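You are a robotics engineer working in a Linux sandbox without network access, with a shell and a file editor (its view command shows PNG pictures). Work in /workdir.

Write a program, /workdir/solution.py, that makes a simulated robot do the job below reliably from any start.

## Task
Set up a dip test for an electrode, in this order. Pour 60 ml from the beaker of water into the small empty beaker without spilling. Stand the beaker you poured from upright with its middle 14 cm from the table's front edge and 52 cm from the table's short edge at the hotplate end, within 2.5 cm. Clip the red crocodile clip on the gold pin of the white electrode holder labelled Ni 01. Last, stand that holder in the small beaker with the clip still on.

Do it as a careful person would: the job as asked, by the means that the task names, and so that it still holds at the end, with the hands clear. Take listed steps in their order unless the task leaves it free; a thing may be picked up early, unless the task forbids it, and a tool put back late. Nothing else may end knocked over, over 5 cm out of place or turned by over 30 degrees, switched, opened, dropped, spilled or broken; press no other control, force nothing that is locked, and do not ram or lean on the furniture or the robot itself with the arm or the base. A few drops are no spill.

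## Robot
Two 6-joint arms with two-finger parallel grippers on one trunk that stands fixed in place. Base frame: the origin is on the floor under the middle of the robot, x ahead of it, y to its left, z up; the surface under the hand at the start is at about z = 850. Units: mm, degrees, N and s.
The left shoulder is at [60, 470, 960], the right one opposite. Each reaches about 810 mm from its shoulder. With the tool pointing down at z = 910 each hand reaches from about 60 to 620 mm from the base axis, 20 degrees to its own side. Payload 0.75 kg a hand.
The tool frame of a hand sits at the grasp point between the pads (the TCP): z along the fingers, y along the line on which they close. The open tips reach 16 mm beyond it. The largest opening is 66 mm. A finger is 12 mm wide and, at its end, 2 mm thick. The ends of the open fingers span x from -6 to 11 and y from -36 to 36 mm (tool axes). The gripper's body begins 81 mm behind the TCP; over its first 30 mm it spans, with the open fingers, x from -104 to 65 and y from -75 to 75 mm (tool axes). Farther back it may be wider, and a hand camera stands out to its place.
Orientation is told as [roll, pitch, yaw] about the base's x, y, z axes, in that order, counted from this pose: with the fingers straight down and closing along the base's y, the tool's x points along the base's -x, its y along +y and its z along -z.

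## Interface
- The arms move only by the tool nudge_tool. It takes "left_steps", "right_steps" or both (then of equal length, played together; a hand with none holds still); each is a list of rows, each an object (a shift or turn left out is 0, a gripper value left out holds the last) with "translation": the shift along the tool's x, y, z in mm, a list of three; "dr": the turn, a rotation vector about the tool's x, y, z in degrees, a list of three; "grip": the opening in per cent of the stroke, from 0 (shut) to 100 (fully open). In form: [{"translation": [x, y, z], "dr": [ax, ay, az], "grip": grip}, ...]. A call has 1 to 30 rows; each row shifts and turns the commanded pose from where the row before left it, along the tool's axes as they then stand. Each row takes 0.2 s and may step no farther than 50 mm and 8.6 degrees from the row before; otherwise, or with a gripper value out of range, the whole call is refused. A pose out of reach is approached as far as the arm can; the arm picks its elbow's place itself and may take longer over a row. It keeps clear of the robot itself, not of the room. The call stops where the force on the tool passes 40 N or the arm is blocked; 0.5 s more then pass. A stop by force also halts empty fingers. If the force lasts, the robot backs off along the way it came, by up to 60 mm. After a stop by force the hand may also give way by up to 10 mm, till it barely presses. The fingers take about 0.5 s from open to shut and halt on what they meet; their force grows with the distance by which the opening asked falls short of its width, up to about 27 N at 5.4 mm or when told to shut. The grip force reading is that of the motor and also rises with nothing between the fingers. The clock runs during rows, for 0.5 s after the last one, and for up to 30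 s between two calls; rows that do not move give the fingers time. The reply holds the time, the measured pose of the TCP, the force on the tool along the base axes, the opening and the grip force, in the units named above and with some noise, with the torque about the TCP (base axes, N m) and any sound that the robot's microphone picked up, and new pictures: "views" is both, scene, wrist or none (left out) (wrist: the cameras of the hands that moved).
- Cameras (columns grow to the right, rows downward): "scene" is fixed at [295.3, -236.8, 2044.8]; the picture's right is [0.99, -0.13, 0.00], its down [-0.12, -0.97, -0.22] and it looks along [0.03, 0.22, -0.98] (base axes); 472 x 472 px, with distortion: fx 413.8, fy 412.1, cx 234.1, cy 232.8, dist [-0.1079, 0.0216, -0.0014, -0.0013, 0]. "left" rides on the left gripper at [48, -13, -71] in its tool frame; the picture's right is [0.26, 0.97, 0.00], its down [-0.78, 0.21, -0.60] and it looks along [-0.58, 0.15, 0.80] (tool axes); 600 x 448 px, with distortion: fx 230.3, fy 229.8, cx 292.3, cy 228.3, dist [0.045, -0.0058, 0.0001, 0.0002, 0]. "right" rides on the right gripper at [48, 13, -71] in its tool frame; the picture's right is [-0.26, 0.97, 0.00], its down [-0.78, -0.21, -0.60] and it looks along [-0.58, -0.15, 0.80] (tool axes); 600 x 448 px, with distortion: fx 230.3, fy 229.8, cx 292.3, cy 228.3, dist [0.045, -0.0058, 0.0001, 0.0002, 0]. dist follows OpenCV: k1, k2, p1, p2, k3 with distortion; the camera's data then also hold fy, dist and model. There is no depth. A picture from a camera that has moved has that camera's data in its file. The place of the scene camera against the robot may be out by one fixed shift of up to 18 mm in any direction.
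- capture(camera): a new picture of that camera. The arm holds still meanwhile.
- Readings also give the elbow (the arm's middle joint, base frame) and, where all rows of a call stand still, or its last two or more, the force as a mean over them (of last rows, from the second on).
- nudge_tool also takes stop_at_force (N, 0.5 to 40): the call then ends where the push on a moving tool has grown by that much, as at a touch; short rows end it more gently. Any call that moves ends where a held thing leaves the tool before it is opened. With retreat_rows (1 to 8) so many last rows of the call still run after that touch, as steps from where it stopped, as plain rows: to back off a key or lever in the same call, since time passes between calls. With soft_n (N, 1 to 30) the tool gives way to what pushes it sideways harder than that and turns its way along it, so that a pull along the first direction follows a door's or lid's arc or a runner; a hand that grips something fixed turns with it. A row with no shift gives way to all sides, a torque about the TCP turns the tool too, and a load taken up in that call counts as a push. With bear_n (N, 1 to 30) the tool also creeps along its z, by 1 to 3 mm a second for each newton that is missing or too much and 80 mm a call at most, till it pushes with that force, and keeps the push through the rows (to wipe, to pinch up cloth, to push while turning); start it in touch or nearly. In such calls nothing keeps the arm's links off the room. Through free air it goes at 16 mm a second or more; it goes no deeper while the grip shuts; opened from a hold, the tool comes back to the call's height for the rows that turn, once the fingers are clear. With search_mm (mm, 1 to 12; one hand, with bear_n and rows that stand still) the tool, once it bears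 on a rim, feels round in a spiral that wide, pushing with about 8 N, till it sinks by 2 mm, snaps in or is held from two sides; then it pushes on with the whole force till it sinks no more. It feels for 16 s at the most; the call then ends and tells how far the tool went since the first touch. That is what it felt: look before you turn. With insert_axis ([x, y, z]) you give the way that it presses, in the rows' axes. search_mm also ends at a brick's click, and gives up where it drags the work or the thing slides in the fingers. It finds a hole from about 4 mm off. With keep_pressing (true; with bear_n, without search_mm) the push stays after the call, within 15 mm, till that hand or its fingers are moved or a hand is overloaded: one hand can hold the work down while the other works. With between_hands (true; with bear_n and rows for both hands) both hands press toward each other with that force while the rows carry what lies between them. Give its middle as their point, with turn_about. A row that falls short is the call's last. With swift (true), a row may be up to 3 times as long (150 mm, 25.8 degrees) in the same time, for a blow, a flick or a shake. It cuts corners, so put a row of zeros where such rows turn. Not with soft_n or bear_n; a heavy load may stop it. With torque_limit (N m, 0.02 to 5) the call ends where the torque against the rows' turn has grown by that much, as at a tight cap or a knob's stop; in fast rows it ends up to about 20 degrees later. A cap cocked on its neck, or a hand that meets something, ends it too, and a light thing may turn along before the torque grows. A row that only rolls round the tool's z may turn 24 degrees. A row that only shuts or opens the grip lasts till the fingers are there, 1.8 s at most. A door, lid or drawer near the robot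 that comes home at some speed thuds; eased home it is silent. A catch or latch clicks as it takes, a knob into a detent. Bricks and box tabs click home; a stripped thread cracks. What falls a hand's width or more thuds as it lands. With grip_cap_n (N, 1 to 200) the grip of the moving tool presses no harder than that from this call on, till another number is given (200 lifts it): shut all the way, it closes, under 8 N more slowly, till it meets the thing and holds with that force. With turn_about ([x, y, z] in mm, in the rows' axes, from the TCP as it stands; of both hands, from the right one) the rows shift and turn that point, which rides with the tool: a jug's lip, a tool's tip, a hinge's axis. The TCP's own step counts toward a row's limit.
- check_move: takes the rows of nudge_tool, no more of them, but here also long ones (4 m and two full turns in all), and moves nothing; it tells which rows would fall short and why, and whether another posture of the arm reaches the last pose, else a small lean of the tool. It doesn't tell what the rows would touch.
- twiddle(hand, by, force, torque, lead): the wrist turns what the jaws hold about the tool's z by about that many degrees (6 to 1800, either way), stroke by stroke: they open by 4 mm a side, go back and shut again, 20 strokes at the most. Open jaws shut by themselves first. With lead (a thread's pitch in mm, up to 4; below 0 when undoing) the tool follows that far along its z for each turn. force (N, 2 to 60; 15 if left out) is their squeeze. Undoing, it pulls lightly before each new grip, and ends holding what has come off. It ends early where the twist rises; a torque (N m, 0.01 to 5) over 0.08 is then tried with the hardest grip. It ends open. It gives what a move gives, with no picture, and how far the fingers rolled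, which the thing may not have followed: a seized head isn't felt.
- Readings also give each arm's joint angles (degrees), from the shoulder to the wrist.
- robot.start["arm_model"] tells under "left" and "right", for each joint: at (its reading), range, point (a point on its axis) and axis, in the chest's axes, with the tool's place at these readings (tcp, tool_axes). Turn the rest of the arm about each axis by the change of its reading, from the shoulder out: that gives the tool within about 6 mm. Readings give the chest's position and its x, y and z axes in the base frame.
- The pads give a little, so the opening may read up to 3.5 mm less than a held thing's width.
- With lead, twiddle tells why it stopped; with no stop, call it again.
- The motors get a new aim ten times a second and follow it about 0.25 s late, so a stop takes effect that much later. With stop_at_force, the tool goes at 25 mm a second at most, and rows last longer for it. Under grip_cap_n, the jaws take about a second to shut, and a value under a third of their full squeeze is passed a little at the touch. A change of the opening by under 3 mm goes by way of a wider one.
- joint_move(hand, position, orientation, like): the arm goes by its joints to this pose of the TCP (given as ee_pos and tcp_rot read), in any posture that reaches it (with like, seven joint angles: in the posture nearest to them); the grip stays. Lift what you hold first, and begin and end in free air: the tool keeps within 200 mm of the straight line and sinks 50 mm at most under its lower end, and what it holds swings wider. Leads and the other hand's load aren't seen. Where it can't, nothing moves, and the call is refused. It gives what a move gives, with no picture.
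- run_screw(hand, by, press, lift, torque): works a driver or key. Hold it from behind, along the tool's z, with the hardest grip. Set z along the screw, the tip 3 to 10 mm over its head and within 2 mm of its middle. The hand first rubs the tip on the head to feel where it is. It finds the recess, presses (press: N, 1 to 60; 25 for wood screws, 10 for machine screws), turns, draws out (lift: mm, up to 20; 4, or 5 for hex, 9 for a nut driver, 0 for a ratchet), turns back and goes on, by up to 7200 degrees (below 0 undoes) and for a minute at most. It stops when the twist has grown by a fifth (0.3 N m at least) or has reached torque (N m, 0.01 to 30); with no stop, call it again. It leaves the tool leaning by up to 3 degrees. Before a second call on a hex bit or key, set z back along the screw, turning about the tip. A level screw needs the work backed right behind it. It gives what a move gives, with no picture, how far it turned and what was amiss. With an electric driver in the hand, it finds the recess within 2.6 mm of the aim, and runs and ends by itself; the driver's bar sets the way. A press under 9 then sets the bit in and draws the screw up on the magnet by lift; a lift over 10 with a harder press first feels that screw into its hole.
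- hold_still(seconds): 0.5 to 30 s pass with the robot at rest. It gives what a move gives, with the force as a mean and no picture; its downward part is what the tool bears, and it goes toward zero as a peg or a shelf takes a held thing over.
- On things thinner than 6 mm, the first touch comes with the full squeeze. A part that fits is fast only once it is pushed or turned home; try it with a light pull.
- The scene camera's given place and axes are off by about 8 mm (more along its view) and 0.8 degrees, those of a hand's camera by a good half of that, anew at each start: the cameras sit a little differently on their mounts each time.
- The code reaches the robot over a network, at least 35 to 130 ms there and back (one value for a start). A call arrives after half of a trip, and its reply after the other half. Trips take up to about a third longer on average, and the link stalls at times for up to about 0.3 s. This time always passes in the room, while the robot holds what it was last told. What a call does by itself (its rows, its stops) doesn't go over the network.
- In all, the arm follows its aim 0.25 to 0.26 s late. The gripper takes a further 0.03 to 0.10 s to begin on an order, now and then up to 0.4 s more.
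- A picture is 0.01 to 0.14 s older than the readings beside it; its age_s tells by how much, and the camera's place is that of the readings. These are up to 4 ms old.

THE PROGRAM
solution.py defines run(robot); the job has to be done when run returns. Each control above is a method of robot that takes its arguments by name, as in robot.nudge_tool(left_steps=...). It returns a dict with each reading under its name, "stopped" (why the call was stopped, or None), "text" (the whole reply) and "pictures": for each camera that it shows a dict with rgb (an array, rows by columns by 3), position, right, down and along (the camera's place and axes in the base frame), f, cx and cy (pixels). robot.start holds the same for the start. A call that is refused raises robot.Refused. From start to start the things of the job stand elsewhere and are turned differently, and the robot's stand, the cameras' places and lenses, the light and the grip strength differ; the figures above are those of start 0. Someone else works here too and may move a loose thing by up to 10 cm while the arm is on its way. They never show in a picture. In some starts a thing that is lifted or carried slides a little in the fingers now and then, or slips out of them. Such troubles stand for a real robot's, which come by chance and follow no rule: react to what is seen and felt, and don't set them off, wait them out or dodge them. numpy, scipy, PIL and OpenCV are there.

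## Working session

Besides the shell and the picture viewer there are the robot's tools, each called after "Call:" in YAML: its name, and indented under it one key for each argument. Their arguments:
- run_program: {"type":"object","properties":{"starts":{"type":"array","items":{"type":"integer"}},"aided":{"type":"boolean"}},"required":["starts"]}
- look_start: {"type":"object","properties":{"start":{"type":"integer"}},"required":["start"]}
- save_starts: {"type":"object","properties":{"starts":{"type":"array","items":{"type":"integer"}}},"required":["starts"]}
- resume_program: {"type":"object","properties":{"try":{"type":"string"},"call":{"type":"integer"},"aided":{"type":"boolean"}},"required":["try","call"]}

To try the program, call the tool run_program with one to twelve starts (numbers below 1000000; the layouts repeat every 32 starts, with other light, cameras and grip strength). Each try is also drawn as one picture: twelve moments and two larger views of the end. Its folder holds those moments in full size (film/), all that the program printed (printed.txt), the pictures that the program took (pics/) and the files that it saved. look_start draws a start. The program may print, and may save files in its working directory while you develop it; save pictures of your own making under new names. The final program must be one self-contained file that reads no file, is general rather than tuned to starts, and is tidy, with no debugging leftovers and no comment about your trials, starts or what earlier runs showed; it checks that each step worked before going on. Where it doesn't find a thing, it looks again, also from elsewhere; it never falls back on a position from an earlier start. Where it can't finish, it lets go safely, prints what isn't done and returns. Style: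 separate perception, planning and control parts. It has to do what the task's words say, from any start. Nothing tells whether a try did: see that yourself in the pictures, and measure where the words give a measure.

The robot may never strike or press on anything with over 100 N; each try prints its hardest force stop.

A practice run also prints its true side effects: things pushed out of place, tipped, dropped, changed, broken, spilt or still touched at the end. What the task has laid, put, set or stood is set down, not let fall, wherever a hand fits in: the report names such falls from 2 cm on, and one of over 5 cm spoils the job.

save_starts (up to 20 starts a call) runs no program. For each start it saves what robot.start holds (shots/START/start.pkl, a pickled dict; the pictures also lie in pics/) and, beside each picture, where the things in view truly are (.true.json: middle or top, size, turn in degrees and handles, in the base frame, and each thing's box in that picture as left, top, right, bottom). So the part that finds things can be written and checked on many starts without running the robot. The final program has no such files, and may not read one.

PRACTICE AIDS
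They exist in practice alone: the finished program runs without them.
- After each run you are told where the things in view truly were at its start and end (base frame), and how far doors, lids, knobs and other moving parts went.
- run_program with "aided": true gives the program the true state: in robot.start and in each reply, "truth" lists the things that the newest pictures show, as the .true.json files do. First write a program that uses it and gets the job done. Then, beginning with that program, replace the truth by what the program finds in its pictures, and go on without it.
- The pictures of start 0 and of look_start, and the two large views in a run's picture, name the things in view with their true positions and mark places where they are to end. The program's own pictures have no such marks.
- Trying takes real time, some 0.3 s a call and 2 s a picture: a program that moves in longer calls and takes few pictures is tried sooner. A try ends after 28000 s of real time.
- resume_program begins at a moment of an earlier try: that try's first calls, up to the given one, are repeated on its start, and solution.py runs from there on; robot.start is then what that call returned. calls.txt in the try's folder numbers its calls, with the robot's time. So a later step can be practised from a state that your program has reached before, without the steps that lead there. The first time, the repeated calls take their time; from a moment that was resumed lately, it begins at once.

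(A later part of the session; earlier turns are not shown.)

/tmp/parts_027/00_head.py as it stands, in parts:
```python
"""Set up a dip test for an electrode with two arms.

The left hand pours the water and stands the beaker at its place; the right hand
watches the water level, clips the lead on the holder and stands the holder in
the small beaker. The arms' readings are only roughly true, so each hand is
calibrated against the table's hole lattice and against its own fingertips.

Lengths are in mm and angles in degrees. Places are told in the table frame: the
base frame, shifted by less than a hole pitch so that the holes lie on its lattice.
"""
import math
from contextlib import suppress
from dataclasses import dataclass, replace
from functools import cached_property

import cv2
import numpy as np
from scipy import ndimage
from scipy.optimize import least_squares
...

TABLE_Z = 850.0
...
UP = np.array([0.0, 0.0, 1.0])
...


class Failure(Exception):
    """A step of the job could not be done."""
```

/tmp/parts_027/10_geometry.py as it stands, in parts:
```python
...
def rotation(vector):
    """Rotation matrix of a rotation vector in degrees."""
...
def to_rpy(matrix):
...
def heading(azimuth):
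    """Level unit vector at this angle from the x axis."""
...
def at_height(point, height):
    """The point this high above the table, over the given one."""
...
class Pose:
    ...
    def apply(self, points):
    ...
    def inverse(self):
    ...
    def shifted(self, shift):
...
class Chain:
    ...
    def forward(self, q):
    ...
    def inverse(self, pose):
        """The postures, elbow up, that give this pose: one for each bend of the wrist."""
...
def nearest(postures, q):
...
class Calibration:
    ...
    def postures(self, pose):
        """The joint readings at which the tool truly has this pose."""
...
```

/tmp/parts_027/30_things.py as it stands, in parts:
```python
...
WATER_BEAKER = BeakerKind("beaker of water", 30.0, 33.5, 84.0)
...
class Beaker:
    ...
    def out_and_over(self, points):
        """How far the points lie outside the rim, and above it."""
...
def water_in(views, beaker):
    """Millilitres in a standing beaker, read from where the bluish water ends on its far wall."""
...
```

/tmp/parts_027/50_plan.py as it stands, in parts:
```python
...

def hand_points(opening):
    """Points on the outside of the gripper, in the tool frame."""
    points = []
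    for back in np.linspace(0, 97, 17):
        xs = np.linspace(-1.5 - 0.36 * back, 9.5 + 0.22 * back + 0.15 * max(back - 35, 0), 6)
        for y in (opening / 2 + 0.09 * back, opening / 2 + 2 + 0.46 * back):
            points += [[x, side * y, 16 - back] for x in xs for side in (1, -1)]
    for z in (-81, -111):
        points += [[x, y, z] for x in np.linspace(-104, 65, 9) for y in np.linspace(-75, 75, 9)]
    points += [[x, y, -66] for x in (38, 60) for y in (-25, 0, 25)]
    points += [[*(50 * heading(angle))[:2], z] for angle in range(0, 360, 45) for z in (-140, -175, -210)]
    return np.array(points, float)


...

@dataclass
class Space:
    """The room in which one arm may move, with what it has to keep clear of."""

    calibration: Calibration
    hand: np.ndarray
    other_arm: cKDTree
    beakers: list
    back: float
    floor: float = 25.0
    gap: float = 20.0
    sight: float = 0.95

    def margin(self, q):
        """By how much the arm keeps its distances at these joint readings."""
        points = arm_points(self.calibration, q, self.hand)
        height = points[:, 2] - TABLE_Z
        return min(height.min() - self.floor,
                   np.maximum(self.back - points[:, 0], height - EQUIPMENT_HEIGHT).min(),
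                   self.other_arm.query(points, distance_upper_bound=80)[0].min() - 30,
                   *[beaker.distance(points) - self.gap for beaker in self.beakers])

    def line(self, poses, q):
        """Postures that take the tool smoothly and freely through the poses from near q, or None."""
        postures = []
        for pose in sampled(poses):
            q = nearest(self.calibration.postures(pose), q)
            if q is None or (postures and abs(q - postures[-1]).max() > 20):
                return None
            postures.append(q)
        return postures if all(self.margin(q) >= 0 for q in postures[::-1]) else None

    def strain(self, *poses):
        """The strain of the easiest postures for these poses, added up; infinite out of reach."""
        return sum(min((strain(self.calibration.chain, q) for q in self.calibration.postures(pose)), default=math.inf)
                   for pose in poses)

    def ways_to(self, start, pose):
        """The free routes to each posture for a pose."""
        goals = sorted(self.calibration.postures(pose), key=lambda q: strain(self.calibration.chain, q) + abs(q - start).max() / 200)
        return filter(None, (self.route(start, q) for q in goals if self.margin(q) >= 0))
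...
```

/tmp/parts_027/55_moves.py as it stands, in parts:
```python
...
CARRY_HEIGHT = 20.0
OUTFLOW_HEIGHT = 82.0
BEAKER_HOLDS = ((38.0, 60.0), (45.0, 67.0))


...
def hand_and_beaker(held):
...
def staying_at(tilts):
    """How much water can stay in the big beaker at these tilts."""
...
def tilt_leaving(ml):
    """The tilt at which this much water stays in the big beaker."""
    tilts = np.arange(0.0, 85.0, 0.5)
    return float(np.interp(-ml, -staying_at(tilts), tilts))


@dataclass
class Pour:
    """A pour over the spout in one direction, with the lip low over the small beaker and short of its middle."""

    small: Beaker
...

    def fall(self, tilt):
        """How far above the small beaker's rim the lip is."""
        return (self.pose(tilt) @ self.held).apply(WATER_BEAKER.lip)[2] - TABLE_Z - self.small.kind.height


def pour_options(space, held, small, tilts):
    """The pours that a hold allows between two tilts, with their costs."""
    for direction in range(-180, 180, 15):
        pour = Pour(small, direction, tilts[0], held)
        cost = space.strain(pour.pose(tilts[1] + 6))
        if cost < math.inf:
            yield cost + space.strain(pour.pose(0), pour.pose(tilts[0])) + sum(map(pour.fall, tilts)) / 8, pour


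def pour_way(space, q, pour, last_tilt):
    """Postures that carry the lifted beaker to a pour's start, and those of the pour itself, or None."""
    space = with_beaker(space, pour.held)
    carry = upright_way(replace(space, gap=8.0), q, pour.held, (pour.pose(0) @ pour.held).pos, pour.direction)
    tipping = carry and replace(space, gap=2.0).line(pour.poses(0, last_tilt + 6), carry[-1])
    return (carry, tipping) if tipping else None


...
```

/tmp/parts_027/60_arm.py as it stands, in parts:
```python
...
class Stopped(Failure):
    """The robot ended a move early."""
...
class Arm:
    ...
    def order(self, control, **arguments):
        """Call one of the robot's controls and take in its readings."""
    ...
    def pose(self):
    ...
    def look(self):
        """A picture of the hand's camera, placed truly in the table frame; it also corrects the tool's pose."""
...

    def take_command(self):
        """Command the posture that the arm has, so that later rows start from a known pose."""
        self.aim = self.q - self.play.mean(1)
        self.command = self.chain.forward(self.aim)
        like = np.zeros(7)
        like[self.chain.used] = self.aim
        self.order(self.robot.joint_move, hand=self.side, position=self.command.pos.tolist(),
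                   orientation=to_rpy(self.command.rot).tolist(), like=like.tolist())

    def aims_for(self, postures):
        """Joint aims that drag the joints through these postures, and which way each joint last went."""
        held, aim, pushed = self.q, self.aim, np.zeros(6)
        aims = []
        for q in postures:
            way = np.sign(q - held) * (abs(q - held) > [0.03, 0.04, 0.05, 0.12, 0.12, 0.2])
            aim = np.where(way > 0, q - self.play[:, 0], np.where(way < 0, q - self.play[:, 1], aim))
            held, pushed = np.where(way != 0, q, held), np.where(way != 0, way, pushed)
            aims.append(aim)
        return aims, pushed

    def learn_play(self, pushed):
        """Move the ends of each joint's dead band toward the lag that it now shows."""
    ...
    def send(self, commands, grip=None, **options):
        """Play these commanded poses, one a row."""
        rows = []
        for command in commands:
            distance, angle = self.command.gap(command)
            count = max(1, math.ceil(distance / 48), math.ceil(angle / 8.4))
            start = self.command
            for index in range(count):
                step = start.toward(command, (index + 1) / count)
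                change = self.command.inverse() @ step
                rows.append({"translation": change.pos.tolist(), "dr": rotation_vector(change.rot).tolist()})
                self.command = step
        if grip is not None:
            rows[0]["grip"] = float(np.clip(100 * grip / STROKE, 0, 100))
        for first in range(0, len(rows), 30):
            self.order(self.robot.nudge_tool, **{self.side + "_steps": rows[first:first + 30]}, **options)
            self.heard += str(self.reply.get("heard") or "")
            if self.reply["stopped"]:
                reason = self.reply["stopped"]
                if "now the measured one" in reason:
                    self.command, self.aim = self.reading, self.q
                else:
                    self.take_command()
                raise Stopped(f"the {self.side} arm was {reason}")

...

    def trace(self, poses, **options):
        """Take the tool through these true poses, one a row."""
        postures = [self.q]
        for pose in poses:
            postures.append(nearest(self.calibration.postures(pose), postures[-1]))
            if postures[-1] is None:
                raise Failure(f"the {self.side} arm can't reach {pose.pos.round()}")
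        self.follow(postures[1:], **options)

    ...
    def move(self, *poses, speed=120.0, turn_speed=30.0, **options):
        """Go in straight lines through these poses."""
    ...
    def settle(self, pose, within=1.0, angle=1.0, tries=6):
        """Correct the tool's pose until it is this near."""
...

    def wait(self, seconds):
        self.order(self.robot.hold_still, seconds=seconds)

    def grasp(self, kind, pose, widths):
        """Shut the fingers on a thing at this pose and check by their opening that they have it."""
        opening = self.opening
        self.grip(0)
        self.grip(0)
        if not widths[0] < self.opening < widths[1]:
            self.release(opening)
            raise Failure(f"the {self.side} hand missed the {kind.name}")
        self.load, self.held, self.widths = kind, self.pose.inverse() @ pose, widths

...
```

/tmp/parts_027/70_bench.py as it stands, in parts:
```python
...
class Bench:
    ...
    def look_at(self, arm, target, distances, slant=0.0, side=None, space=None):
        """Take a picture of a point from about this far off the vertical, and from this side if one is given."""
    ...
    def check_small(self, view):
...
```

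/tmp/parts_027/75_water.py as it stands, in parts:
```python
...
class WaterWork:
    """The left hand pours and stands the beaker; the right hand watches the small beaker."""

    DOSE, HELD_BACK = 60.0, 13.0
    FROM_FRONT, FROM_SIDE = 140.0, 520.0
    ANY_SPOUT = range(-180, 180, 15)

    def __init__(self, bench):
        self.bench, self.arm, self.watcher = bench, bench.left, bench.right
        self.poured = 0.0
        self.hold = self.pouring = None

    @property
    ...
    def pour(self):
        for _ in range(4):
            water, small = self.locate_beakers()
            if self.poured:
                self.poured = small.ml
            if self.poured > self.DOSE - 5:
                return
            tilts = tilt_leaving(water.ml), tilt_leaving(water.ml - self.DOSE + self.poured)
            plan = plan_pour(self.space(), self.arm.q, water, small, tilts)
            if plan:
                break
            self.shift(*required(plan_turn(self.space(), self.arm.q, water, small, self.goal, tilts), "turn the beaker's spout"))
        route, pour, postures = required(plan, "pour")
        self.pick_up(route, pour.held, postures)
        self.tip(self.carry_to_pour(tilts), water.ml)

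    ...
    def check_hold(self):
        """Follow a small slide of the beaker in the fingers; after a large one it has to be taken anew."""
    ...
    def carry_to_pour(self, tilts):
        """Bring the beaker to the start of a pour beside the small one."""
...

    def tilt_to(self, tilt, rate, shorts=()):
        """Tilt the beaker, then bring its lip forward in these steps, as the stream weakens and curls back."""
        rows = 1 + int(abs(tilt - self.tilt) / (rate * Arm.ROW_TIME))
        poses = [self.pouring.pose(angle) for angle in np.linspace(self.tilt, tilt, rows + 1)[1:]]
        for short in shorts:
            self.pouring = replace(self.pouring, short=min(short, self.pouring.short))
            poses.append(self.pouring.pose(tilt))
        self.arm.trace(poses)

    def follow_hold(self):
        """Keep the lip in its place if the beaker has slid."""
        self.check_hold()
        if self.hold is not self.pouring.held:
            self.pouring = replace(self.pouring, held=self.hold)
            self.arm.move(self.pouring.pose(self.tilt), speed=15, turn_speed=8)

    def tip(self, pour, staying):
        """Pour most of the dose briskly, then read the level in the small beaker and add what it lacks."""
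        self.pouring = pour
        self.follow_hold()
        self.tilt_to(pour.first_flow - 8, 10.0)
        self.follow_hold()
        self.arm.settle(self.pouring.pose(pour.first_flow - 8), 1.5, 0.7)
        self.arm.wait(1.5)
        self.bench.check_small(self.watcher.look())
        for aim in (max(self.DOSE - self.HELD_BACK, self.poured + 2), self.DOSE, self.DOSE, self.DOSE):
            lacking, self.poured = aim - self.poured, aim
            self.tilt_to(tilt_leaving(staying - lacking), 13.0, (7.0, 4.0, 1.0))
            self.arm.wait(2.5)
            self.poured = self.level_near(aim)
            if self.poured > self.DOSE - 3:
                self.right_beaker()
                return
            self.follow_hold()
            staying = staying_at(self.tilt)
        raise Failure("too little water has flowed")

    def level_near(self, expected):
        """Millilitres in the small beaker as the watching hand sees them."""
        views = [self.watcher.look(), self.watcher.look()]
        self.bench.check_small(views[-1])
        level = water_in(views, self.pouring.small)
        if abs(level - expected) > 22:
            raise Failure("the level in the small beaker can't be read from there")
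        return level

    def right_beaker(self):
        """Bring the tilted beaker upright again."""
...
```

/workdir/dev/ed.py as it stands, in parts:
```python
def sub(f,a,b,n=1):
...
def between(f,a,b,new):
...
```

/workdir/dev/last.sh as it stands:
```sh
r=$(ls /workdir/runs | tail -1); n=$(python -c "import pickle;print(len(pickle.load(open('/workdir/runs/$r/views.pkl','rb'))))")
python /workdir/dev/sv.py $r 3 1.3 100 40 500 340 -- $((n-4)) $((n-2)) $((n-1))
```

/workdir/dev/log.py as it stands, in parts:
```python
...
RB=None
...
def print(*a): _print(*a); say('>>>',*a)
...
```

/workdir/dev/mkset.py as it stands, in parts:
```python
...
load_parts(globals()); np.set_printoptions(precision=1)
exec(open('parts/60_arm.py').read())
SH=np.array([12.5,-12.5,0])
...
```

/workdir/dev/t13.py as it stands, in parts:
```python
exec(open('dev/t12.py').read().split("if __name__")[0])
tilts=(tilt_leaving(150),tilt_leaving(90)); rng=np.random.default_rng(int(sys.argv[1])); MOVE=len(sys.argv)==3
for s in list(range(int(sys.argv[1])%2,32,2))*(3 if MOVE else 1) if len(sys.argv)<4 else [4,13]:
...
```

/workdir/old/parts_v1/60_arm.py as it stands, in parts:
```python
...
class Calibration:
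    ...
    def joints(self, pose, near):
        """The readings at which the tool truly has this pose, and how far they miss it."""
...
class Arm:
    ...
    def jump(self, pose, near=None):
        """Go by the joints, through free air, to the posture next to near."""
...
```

```bash
cd /workdir && cat > /tmp/ed1.py <<'E'
import sys; sys.path.insert(0,'/workdir/dev')
from ed import *
# ---- singularity
sub('00_head.py','from functools import cached_property\n','from functools import cached_property\nfrom itertools import groupby\n')
between('60_arm.py','    def take_command(self):','    def aims_for(','''    def jump(self, aim):
        """Command a posture near the present one by its joints."""
        like = np.zeros(7)
        like[self.chain.used] = aim
        command = self.chain.forward(aim)
        self.order(self.robot.joint_move, hand=self.side, position=command.pos.tolist(),
                   orientation=to_rpy(command.rot).tolist(), like=like.tolist())
        self.command, self.aim = command, aim

    def take_command(self):
        """Command the posture that the arm has, so that later rows start from a known pose."""
        self.jump(self.q - self.play.mean(1))

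''')
between('60_arm.py','            if self.reply["stopped"]:','    def trace(','''            reason = self.reply["stopped"] or ("out of reach" in self.reply["text"] and "short of its aim")
            if reason:
                if "now the measured one" in reason:
                    self.command, self.aim = self.reading, self.q
                else:
                    self.take_command()
                raise Stopped(f"the {self.side} arm was {reason}")

    def follow(self, postures, **options):
        """Take the arm through these postures, one a row. Rows can't tell the joints of a straight wrist, so it jumps that."""
        aims, pushed = self.aims_for(postures)
        bent = [aim for aim in aims[:-1] if abs(aim[4]) > STRAIGHT_WRIST] + aims[-1:]
        for _, (first, *others) in groupby(bent, key=lambda aim: aim[4] > 0):
            if first[4] * self.aim[4] < 0:
                self.jump(first)
            self.send([self.chain.forward(aim) for aim in (first, *others)], **options)
            self.aim = (others or [first])[-1]
        self.learn_play(pushed)

''')
sub('50_plan.py','def hand_points(opening):','STRAIGHT_WRIST = 5.0\n\n\ndef hand_points(opening):')
sub('50_plan.py','if q is None or (postures and abs(q - postures[-1]).max() > 20):','if q is None or abs(q[4]) < STRAIGHT_WRIST or (postures and abs(q - postures[-1]).max() > 20):')
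E
python /tmp/ed1.py && grep -n "self.aim\b" parts/*.py && grep -n "STRAIGHT" parts/*.py && head -8 parts/50_plan.py
```

```text
parts/60_arm.py:26:        self.command = self.aim = None
parts/60_arm.py:105:        self.command, self.aim = command, aim
parts/60_arm.py:113:        held, aim, pushed = self.q, self.aim, np.zeros(6)
parts/60_arm.py:124:        lag = self.q - self.aim
parts/60_arm.py:155:                    self.command, self.aim = self.reading, self.q
parts/60_arm.py:165:            if first[4] * self.aim[4] < 0:
parts/60_arm.py:168:            self.aim = (others or [first])[-1]
parts/60_arm.py:222:        self.aim = self.q - self.play.mean(1)
parts/60_arm.py:223:        self.send([self.chain.forward(self.aim)])
parts/50_plan.py:5:STRAIGHT_WRIST = 5.0
parts/50_plan.py:73:            if q is None or abs(q[4]) < STRAIGHT_WRIST or (postures and abs(q - postures[-1]).max() > 20):
parts/60_arm.py:163:        bent = [aim for aim in aims[:-1] if abs(aim[4]) > STRAIGHT_WRIST] + aims[-1:]


# ================================================================= planning

STRAIGHT_WRIST = 5.0


def hand_points(opening):
```

```bash
cd /workdir && grep -n "\*\*options\|stop_at_force\|grip_cap" parts/*.py; cat > /tmp/ed1.py <<'E'
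import sys; sys.path.insert(0,'/workdir/dev')
from ed import *
between('60_arm.py','    def follow(self','    def trace(','''    def follow(self, postures):
        """Take the arm through these postures, one a row. Poses don't settle a straight wrist's joints, so there it jumps."""
        aims, pushed = self.aims_for(postures)
        for straight, steps in groupby(zip([self.aim, *aims], aims), lambda step: step[0][4] * step[1][4] < STRAIGHT_WRIST ** 2):
            stretch = [aim for _, aim in steps]
            if straight:
                for aim in reversed(stretch[::-4]):
                    self.jump(aim)
            else:
                self.send([self.chain.forward(aim) for aim in stretch])
                self.aim = nearest(self.chain.inverse(self.command), self.q)
        self.learn_play(pushed)

''')
sub('50_plan.py','STRAIGHT_WRIST = 5.0','STRAIGHT_WRIST = 6.0')
sub('60_arm.py',', **options)',')',0)
# ---- pour
between('55_moves.py','@dataclass\nclass Pour:','    def fall(self','''@dataclass
class Pour:
    """A pour over the spout in one direction, with the lip low over the small beaker and short of its middle."""

    small: Beaker
    direction: float
    first_flow: float
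    held: Pose

    GAP = 5.0
    SHORT_AT_START, SHORT_AT_END = 8.5, 4.0
    LAG = 16.0

    @cached_property
    def outside(self):
        return hand_and_beaker(self.held)

    @property
    def ready_tilt(self):
        return self.first_flow - 8

    def pose(self, tilt, short=SHORT_AT_START):
        ahead = heading(self.direction)
        rot = rotation(tilt * np.cross(UP, ahead)) @ rotation(self.direction * UP)
        back = np.interp(tilt, [0, self.first_flow - 5], [54, short])
        lip = at_height(self.small.foot - back * ahead, self.small.kind.height)
        tool = Pose(lip - rot @ WATER_BEAKER.lip, rot) @ self.held.inverse()
        out, over = self.small.out_and_over(tool.apply(self.outside))
        lift = max((self.GAP - over - 3 * np.maximum(out - self.GAP, 0)).max(), CARRY_HEIGHT - self.small.kind.height - over.min())
        return tool.shifted(lift * UP)

    def poses(self, start, end):
        return [self.pose(tilt) for tilt in np.linspace(start, end, 2 + int(abs(end - start) / 3))]

    def gush(self, top):
        """Poses, one a row, that tilt the beaker briskly this far and back: a trickle would run down its wall.

        The lip comes forward as the stream weakens and curls back."""
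        forth = [self.pose(tilt) for tilt in np.arange(top, self.ready_tilt, -5.5)[::-1]]
        hold = [self.pose(top, short) for short in np.linspace(self.SHORT_AT_START, self.SHORT_AT_END, 5)[1:]]
        back = [self.pose(tilt, self.SHORT_AT_END).shifted(min(5.0, 2.5 * row) * UP)
                for row, tilt in enumerate(np.arange(top - 7, self.ready_tilt - 2, -7.0), 1)]
        return forth + hold + back

''')
sub('55_moves.py','    LAG = 16.0\n','')
sub('55_moves.py','''    return float(np.interp(-ml, -staying_at(tilts), tilts))
''','''    return float(np.interp(-ml, -staying_at(tilts), tilts))


def gush_tilts(ml, dose):
    """The tilt at which this much water begins to flow, and the tilt at which a gush gives the dose."""
    return tilt_leaving(ml), tilt_leaving(ml - dose - GUSH_LAG)
''')
sub('55_moves.py','OUTFLOW_HEIGHT = 82.0\n','OUTFLOW_HEIGHT = 82.0\nGUSH_LAG = 16.0\n')
sub('55_moves.py','pour.pose(tilts[1] + 6)','pour.pose(tilts[1] + 2)')
sub('55_moves.py','pour.poses(0, last_tilt + 6)','pour.poses(0, last_tilt + 2)')
sub('75_water.py','    DOSE, HELD_BACK = 60.0, 13.0\n','    DOSE, TOLERANCE = 60.0, 4.0\n')
sub('75_water.py','tilts = tilt_leaving(water.ml), tilt_leaving(water.ml - self.DOSE + self.poured)','tilts = gush_tilts(water.ml, self.DOSE - self.poured)')
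sub('75_water.py','self.tip(self.carry_to_pour(tilts), water.ml)','self.tip(self.carry_to_pour(tilts), water.ml + self.poured)')
between('75_water.py','    def tilt_to(self','    def level_near(','''    def follow_hold(self):
        """Keep the lip in its place if the beaker has slid."""
        self.check_hold()
        if self.hold is not self.pouring.held:
            self.pouring = replace(self.pouring, held=self.hold)
            self.arm.move(self.pouring.pose(self.tilt), speed=15, turn_speed=8)

    def tip(self, pour, all_water):
        """Pour in gushes until the small beaker shows the dose."""
        arm, self.pouring = self.arm, pour
        self.follow_hold()
        arm.move(*self.pouring.poses(self.tilt, pour.ready_tilt)[1:], speed=40, turn_speed=13)
        for _ in range(3):
            self.follow_hold()
            arm.settle(self.pouring.pose(pour.ready_tilt), 1.5, 0.7)
            self.bench.check_small(self.watcher.look())
            _, top = gush_tilts(all_water - self.poured, self.DOSE - self.poured)
            self.poured = self.DOSE
            arm.trace(self.pouring.gush(top))
            self.poured = self.level_near(self.DOSE)
            if self.poured > self.DOSE - self.TOLERANCE:
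                self.right_beaker()
                return
        raise Failure("too little water has flowed")

''')
E
python /tmp/ed1.py && sed -n 128,182p parts/60_arm.py; grep -n "staying_at\|\.wait(" parts/*.py
```

```text
parts/60_arm.py:135:    def send(self, commands, grip=None, **options):
parts/60_arm.py:150:            self.order(self.robot.nudge_tool, **{self.side + "_steps": rows[first:first + 30]}, **options)
parts/60_arm.py:160:    def follow(self, postures, **options):
parts/60_arm.py:167:            self.send([self.chain.forward(aim) for aim in (first, *others)], **options)
parts/60_arm.py:171:    def trace(self, poses, **options):
parts/60_arm.py:178:        self.follow(postures[1:], **options)
parts/60_arm.py:189:    def move(self, *poses, speed=120.0, turn_speed=30.0, **options):
parts/60_arm.py:193:        self.trace([stops[leg].toward(stops[leg + 1], share) for leg, share in self.paced(durations)], **options)
parts/60_arm.py:225:    def grip(self, opening, **options):
parts/60_arm.py:226:        self.send([self.command], grip=opening, **options)
            if lag[joint] < low - 0.3 or lag[joint] > high + 0.3:
                self.play[joint] += 0.6 * (lag[joint] - np.clip(lag[joint], low, high))
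            if pushed[joint]:
                end = 0 if pushed[joint] > 0 else 1
                self.play[joint, end] += 0.5 * (lag[joint] - self.play[joint, end])
        self.play.sort(axis=1)

    def send(self, commands, grip=None):
        """Play these commanded poses, one a row."""
        rows = []
        for command in commands:
            distance, angle = self.command.gap(command)
            count = max(1, math.ceil(distance / 48), math.ceil(angle / 8.4))
            start = self.command
            for index in range(count):
                step = start.toward(command, (index + 1) / count)
                change = self.command.inverse() @ step
                rows.append({"translation": change.pos.tolist(), "dr": rotation_vector(change.rot).tolist()})
                self.command = step
        if grip is not None:
            rows[0]["grip"] = float(np.clip(100 * grip / STROKE, 0, 100))
        for first in range(0, len(rows), 30):
            self.order(self.robot.nudge_tool, **{self.side + "_steps": rows[first:first + 30]})
            self.heard += str(self.reply.get("heard") or "")
            reason = self.reply["stopped"] or ("out of reach" in self.reply["text"] and "short of its aim")
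            if reason:
                if "now the measured one" in reason:
                    self.command, self.aim = self.reading, self.q
                else:
                    self.take_command()
                raise Stopped(f"the {self.side} arm was {reason}")

    def follow(self, postures):
        """Take the arm through these postures, one a row. Poses don't settle a straight wrist's joints, so there it jumps."""
        aims, pushed = self.aims_for(postures)
        for straight, steps in groupby(zip([self.aim, *aims], aims), lambda step: step[0][4] * step[1][4] < STRAIGHT_WRIST ** 2):
            stretch = [aim for _, aim in steps]
            if straight:
                for aim in reversed(stretch[::-4]):
                    self.jump(aim)
            else:
                self.send([self.chain.forward(aim) for aim in stretch])
                self.aim = nearest(self.chain.inverse(self.command), self.q)
        self.learn_play(pushed)

    def trace(self, poses):
        """Take the tool through these true poses, one a row."""
        postures = [self.q]
        for pose in poses:
            postures.append(nearest(self.calibration.postures(pose), postures[-1]))
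            if postures[-1] is None:
                raise Failure(f"the {self.side} arm can't reach {pose.pos.round()}")
        self.follow(postures[1:])

    def paced(self, durations):
parts/55_moves.py:68:def staying_at(tilts):
parts/55_moves.py:79:    return float(np.interp(-ml, -staying_at(tilts), tilts))
```

```bash
cd /workdir && python - <<'E'
import sys; sys.path.insert(0,'/workdir/dev')
from ed import *
sub('75_water.py','if self.poured > self.DOSE - 5:','if self.poured > self.DOSE - self.TOLERANCE:')
between('60_arm.py','    def wait(self','    def grasp(','')
E
cat > dev/e16.py <<'E'
class Done(BaseException): pass
def tip(self, pour, all_water):
    arm, self.pouring = self.arm, pour
    two=int(RB.start['left_ee_pos'][0]*10)%2
    self.follow_hold()
    arm.move(*self.pouring.poses(self.tilt, pour.ready_tilt)[1:], speed=40, turn_speed=13)
    for aim in ((35,60,60) if two else (60,60)):
        self.follow_hold()
        arm.settle(self.pouring.pose(pour.ready_tilt), 1.5, 0.7)
        self.bench.check_small(self.watcher.look())
        _, top = gush_tilts(all_water - self.poured, aim - self.poured)
        t0=self.tilt; tt=RB.truth.get('rinse beaker',{}).get('tilt')
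        arm.trace(self.pouring.gush(top))
        self.poured = self.level_near(aim)
        print('gush all %.1f aim %d top %.1f ready %.1f/%s -> %.1f'%(all_water,aim,top,t0,tt,self.poured))
        if self.poured > self.DOSE - self.TOLERANCE: break
    small=pour.small
    self.right_beaker()
    v=[self.watcher.look(),self.watcher.look()]; print('final ml %.1f'%water_in(v,small),'fall %.1f'%pour.fall(top))
    self.arm.move(self.arm.pose.shifted(90*heading(pour.direction+90*np.sign(np.cos(np.radians(pour.direction))+.01))),speed=70)
    self.bench.look_at(self.watcher,small.foot-45*heading(pour.direction),(200,240),20.0,-90)
    raise Done
WaterWork.tip=tip
_run2=run
def run(robot):
    try: _run2(robot)
    except Done: pass
E
sed -i 's/tilts=(tilt_leaving(150),tilt_leaving(90))/tilts=gush_tilts(150,60)/' dev/t13.py
(python dev/t13.py 0 > /tmp/o0 2>&1 & python dev/t13.py 1 > /tmp/o1 2>&1; wait); cat /tmp/o0 /tmp/o1 | cut -c1-170; ./build.sh dev/e16.py
```

```text
0 0.5s  aside -44 dir -120 stand 15 | 0.1s [ 63.5 132. ] clip 10 holder (33, 85) 
2 1.5s  aside -44 dir -45 stand 9 | 0.1s [-17.5 154. ] clip 10 holder (33, 85) 
4 0.8s  aside -44 dir -135 stand 15 | 2.1s [-35.5  71. ] clip None holder None ('room', array([ 20.34, -22.05]), array([60.53,  0.  , 13.83]))
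6 0.5s  aside -59 dir -135 stand 19 | 0.1s [62.5 57. ] clip 20 holder (33, 85) 
8 0.3s  aside -44 dir -150 stand 21 | 0.1s [62.5 69. ] clip 10 holder (33, 85) 
10 12.6s  turn 96->-143 moved 122 aside -44 dir -150 stand 7 | 0.1s [-91.5 156. ] clip 30 holder (33, 85) 
12 0.4s  aside 59 dir 45 stand 19 | 0.1s [ 43.5 134. ] clip 10 holder (33, 85) 
14 0.6s  aside 59 dir -45 stand 5 | 0.1s [ 23.5 162. ] clip 10 holder (33, 85) 
16 0.6s  aside 29 dir 0 stand 17 | 0.1s [ 18.5 100. ] clip 30 holder (33, 85) 
18 1.0s  aside 29 dir 0 stand 13 | 0.1s [-18.5 164. ] clip 10 holder (33, 85) 
20 0.5s  aside -44 dir -120 stand 17 | 0.1s [57.5 64. ] clip 30 holder (33, 85) 
22 0.8s  aside -44 dir -135 stand 15 | 0.1s [ 16.5 110. ] clip 30 holder (33, 85) 
24 3.7s  turn 154->-117 moved 0 aside -29 dir -120 stand 7 | 0.1s [-26.5 171. ] clip 10 holder (33, 85) 
26 0.7s  aside -29 dir -150 stand 7 | 0.1s [-86.5 171. ] clip 20 holder (33, 85) 
28 0.6s  aside -44 dir -135 stand 17 | 0.1s [ 54.5 122. ] clip 20 holder (33, 85) 
30 1.2s  aside -29 dir -105 stand 7 | 0.1s [-50.5 115. ] clip 10 holder (33, 85) 
1 0.8s  aside -29 dir -90 stand 5 | 0.1s [  2.5 186. ] clip 30 holder (33, 85) 
3 1.4s  aside 15 dir 30 stand 21 | 0.1s [-15.5 116. ] clip 10 holder (33, 85) 
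5 1.1s  aside 29 dir 15 stand 19 | 0.1s [24.5 99. ] clip 10 holder (33, 85) 
7 1.1s  aside -14 dir -90 stand 9 | 0.1s [ 16.5 111. ] clip 10 holder (33, 85) 
9 1.0s  aside 15 dir 30 stand 15 | 0.1s [ 28.5 174. ] clip 10 holder (33, 85) 
11 9.9s  turn 115->-121 moved 156 aside -29 dir -120 stand 9 | 0.1s [  4.5 154. ] clip 10 holder (33, 85) 
13 0.5s  aside 44 dir 45 stand 25 | 2.2s [ 1.5 70. ] clip 10 holder None ('room', array([ 11.31, -27.79]), array([63.58,  0.  , 12.03]))
15 4.0s  turn 118->-121 moved 0 aside -29 dir -120 stand 5 | 0.1s [-48.5 170. ] clip 10 holder (33, 85) 
17 3.2s  turn 95->-121 moved 0 aside -29 dir -120 stand 13 | 0.1s [ 34.5 106. ] clip 10 holder (33, 85) 
19 1.3s  aside 45 dir -45 stand 13 | 0.1s [-37.5 108. ] clip 30 holder (33, 85) 
21 1.0s  aside -44 dir -135 stand 11 | 0.1s [-15.5 126. ] clip 10 holder (33, 85) 
23 0.2s  aside -59 dir -180 stand 15 | 0.1s [-84.5 115. ] clip 10 holder (33, 85) 
25 0.3s  aside -44 dir -135 stand 17 | 0.1s [ 64.5 113. ] clip 10 holder (33, 85) 
27 0.7s  aside 29 dir 45 stand 17 | 0.1s [  0.5 175. ] clip 10 holder (33, 85) 
29 1.3s  aside -44 dir -60 stand 5 | 0.1s [ 40.5 158. ] clip 10 holder (33, 85) 
31 1.1s  aside 15 dir 30 stand 23 | 0.1s [27.5 64. ] clip 10 holder (33, 85) 
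2375 solution.py
```

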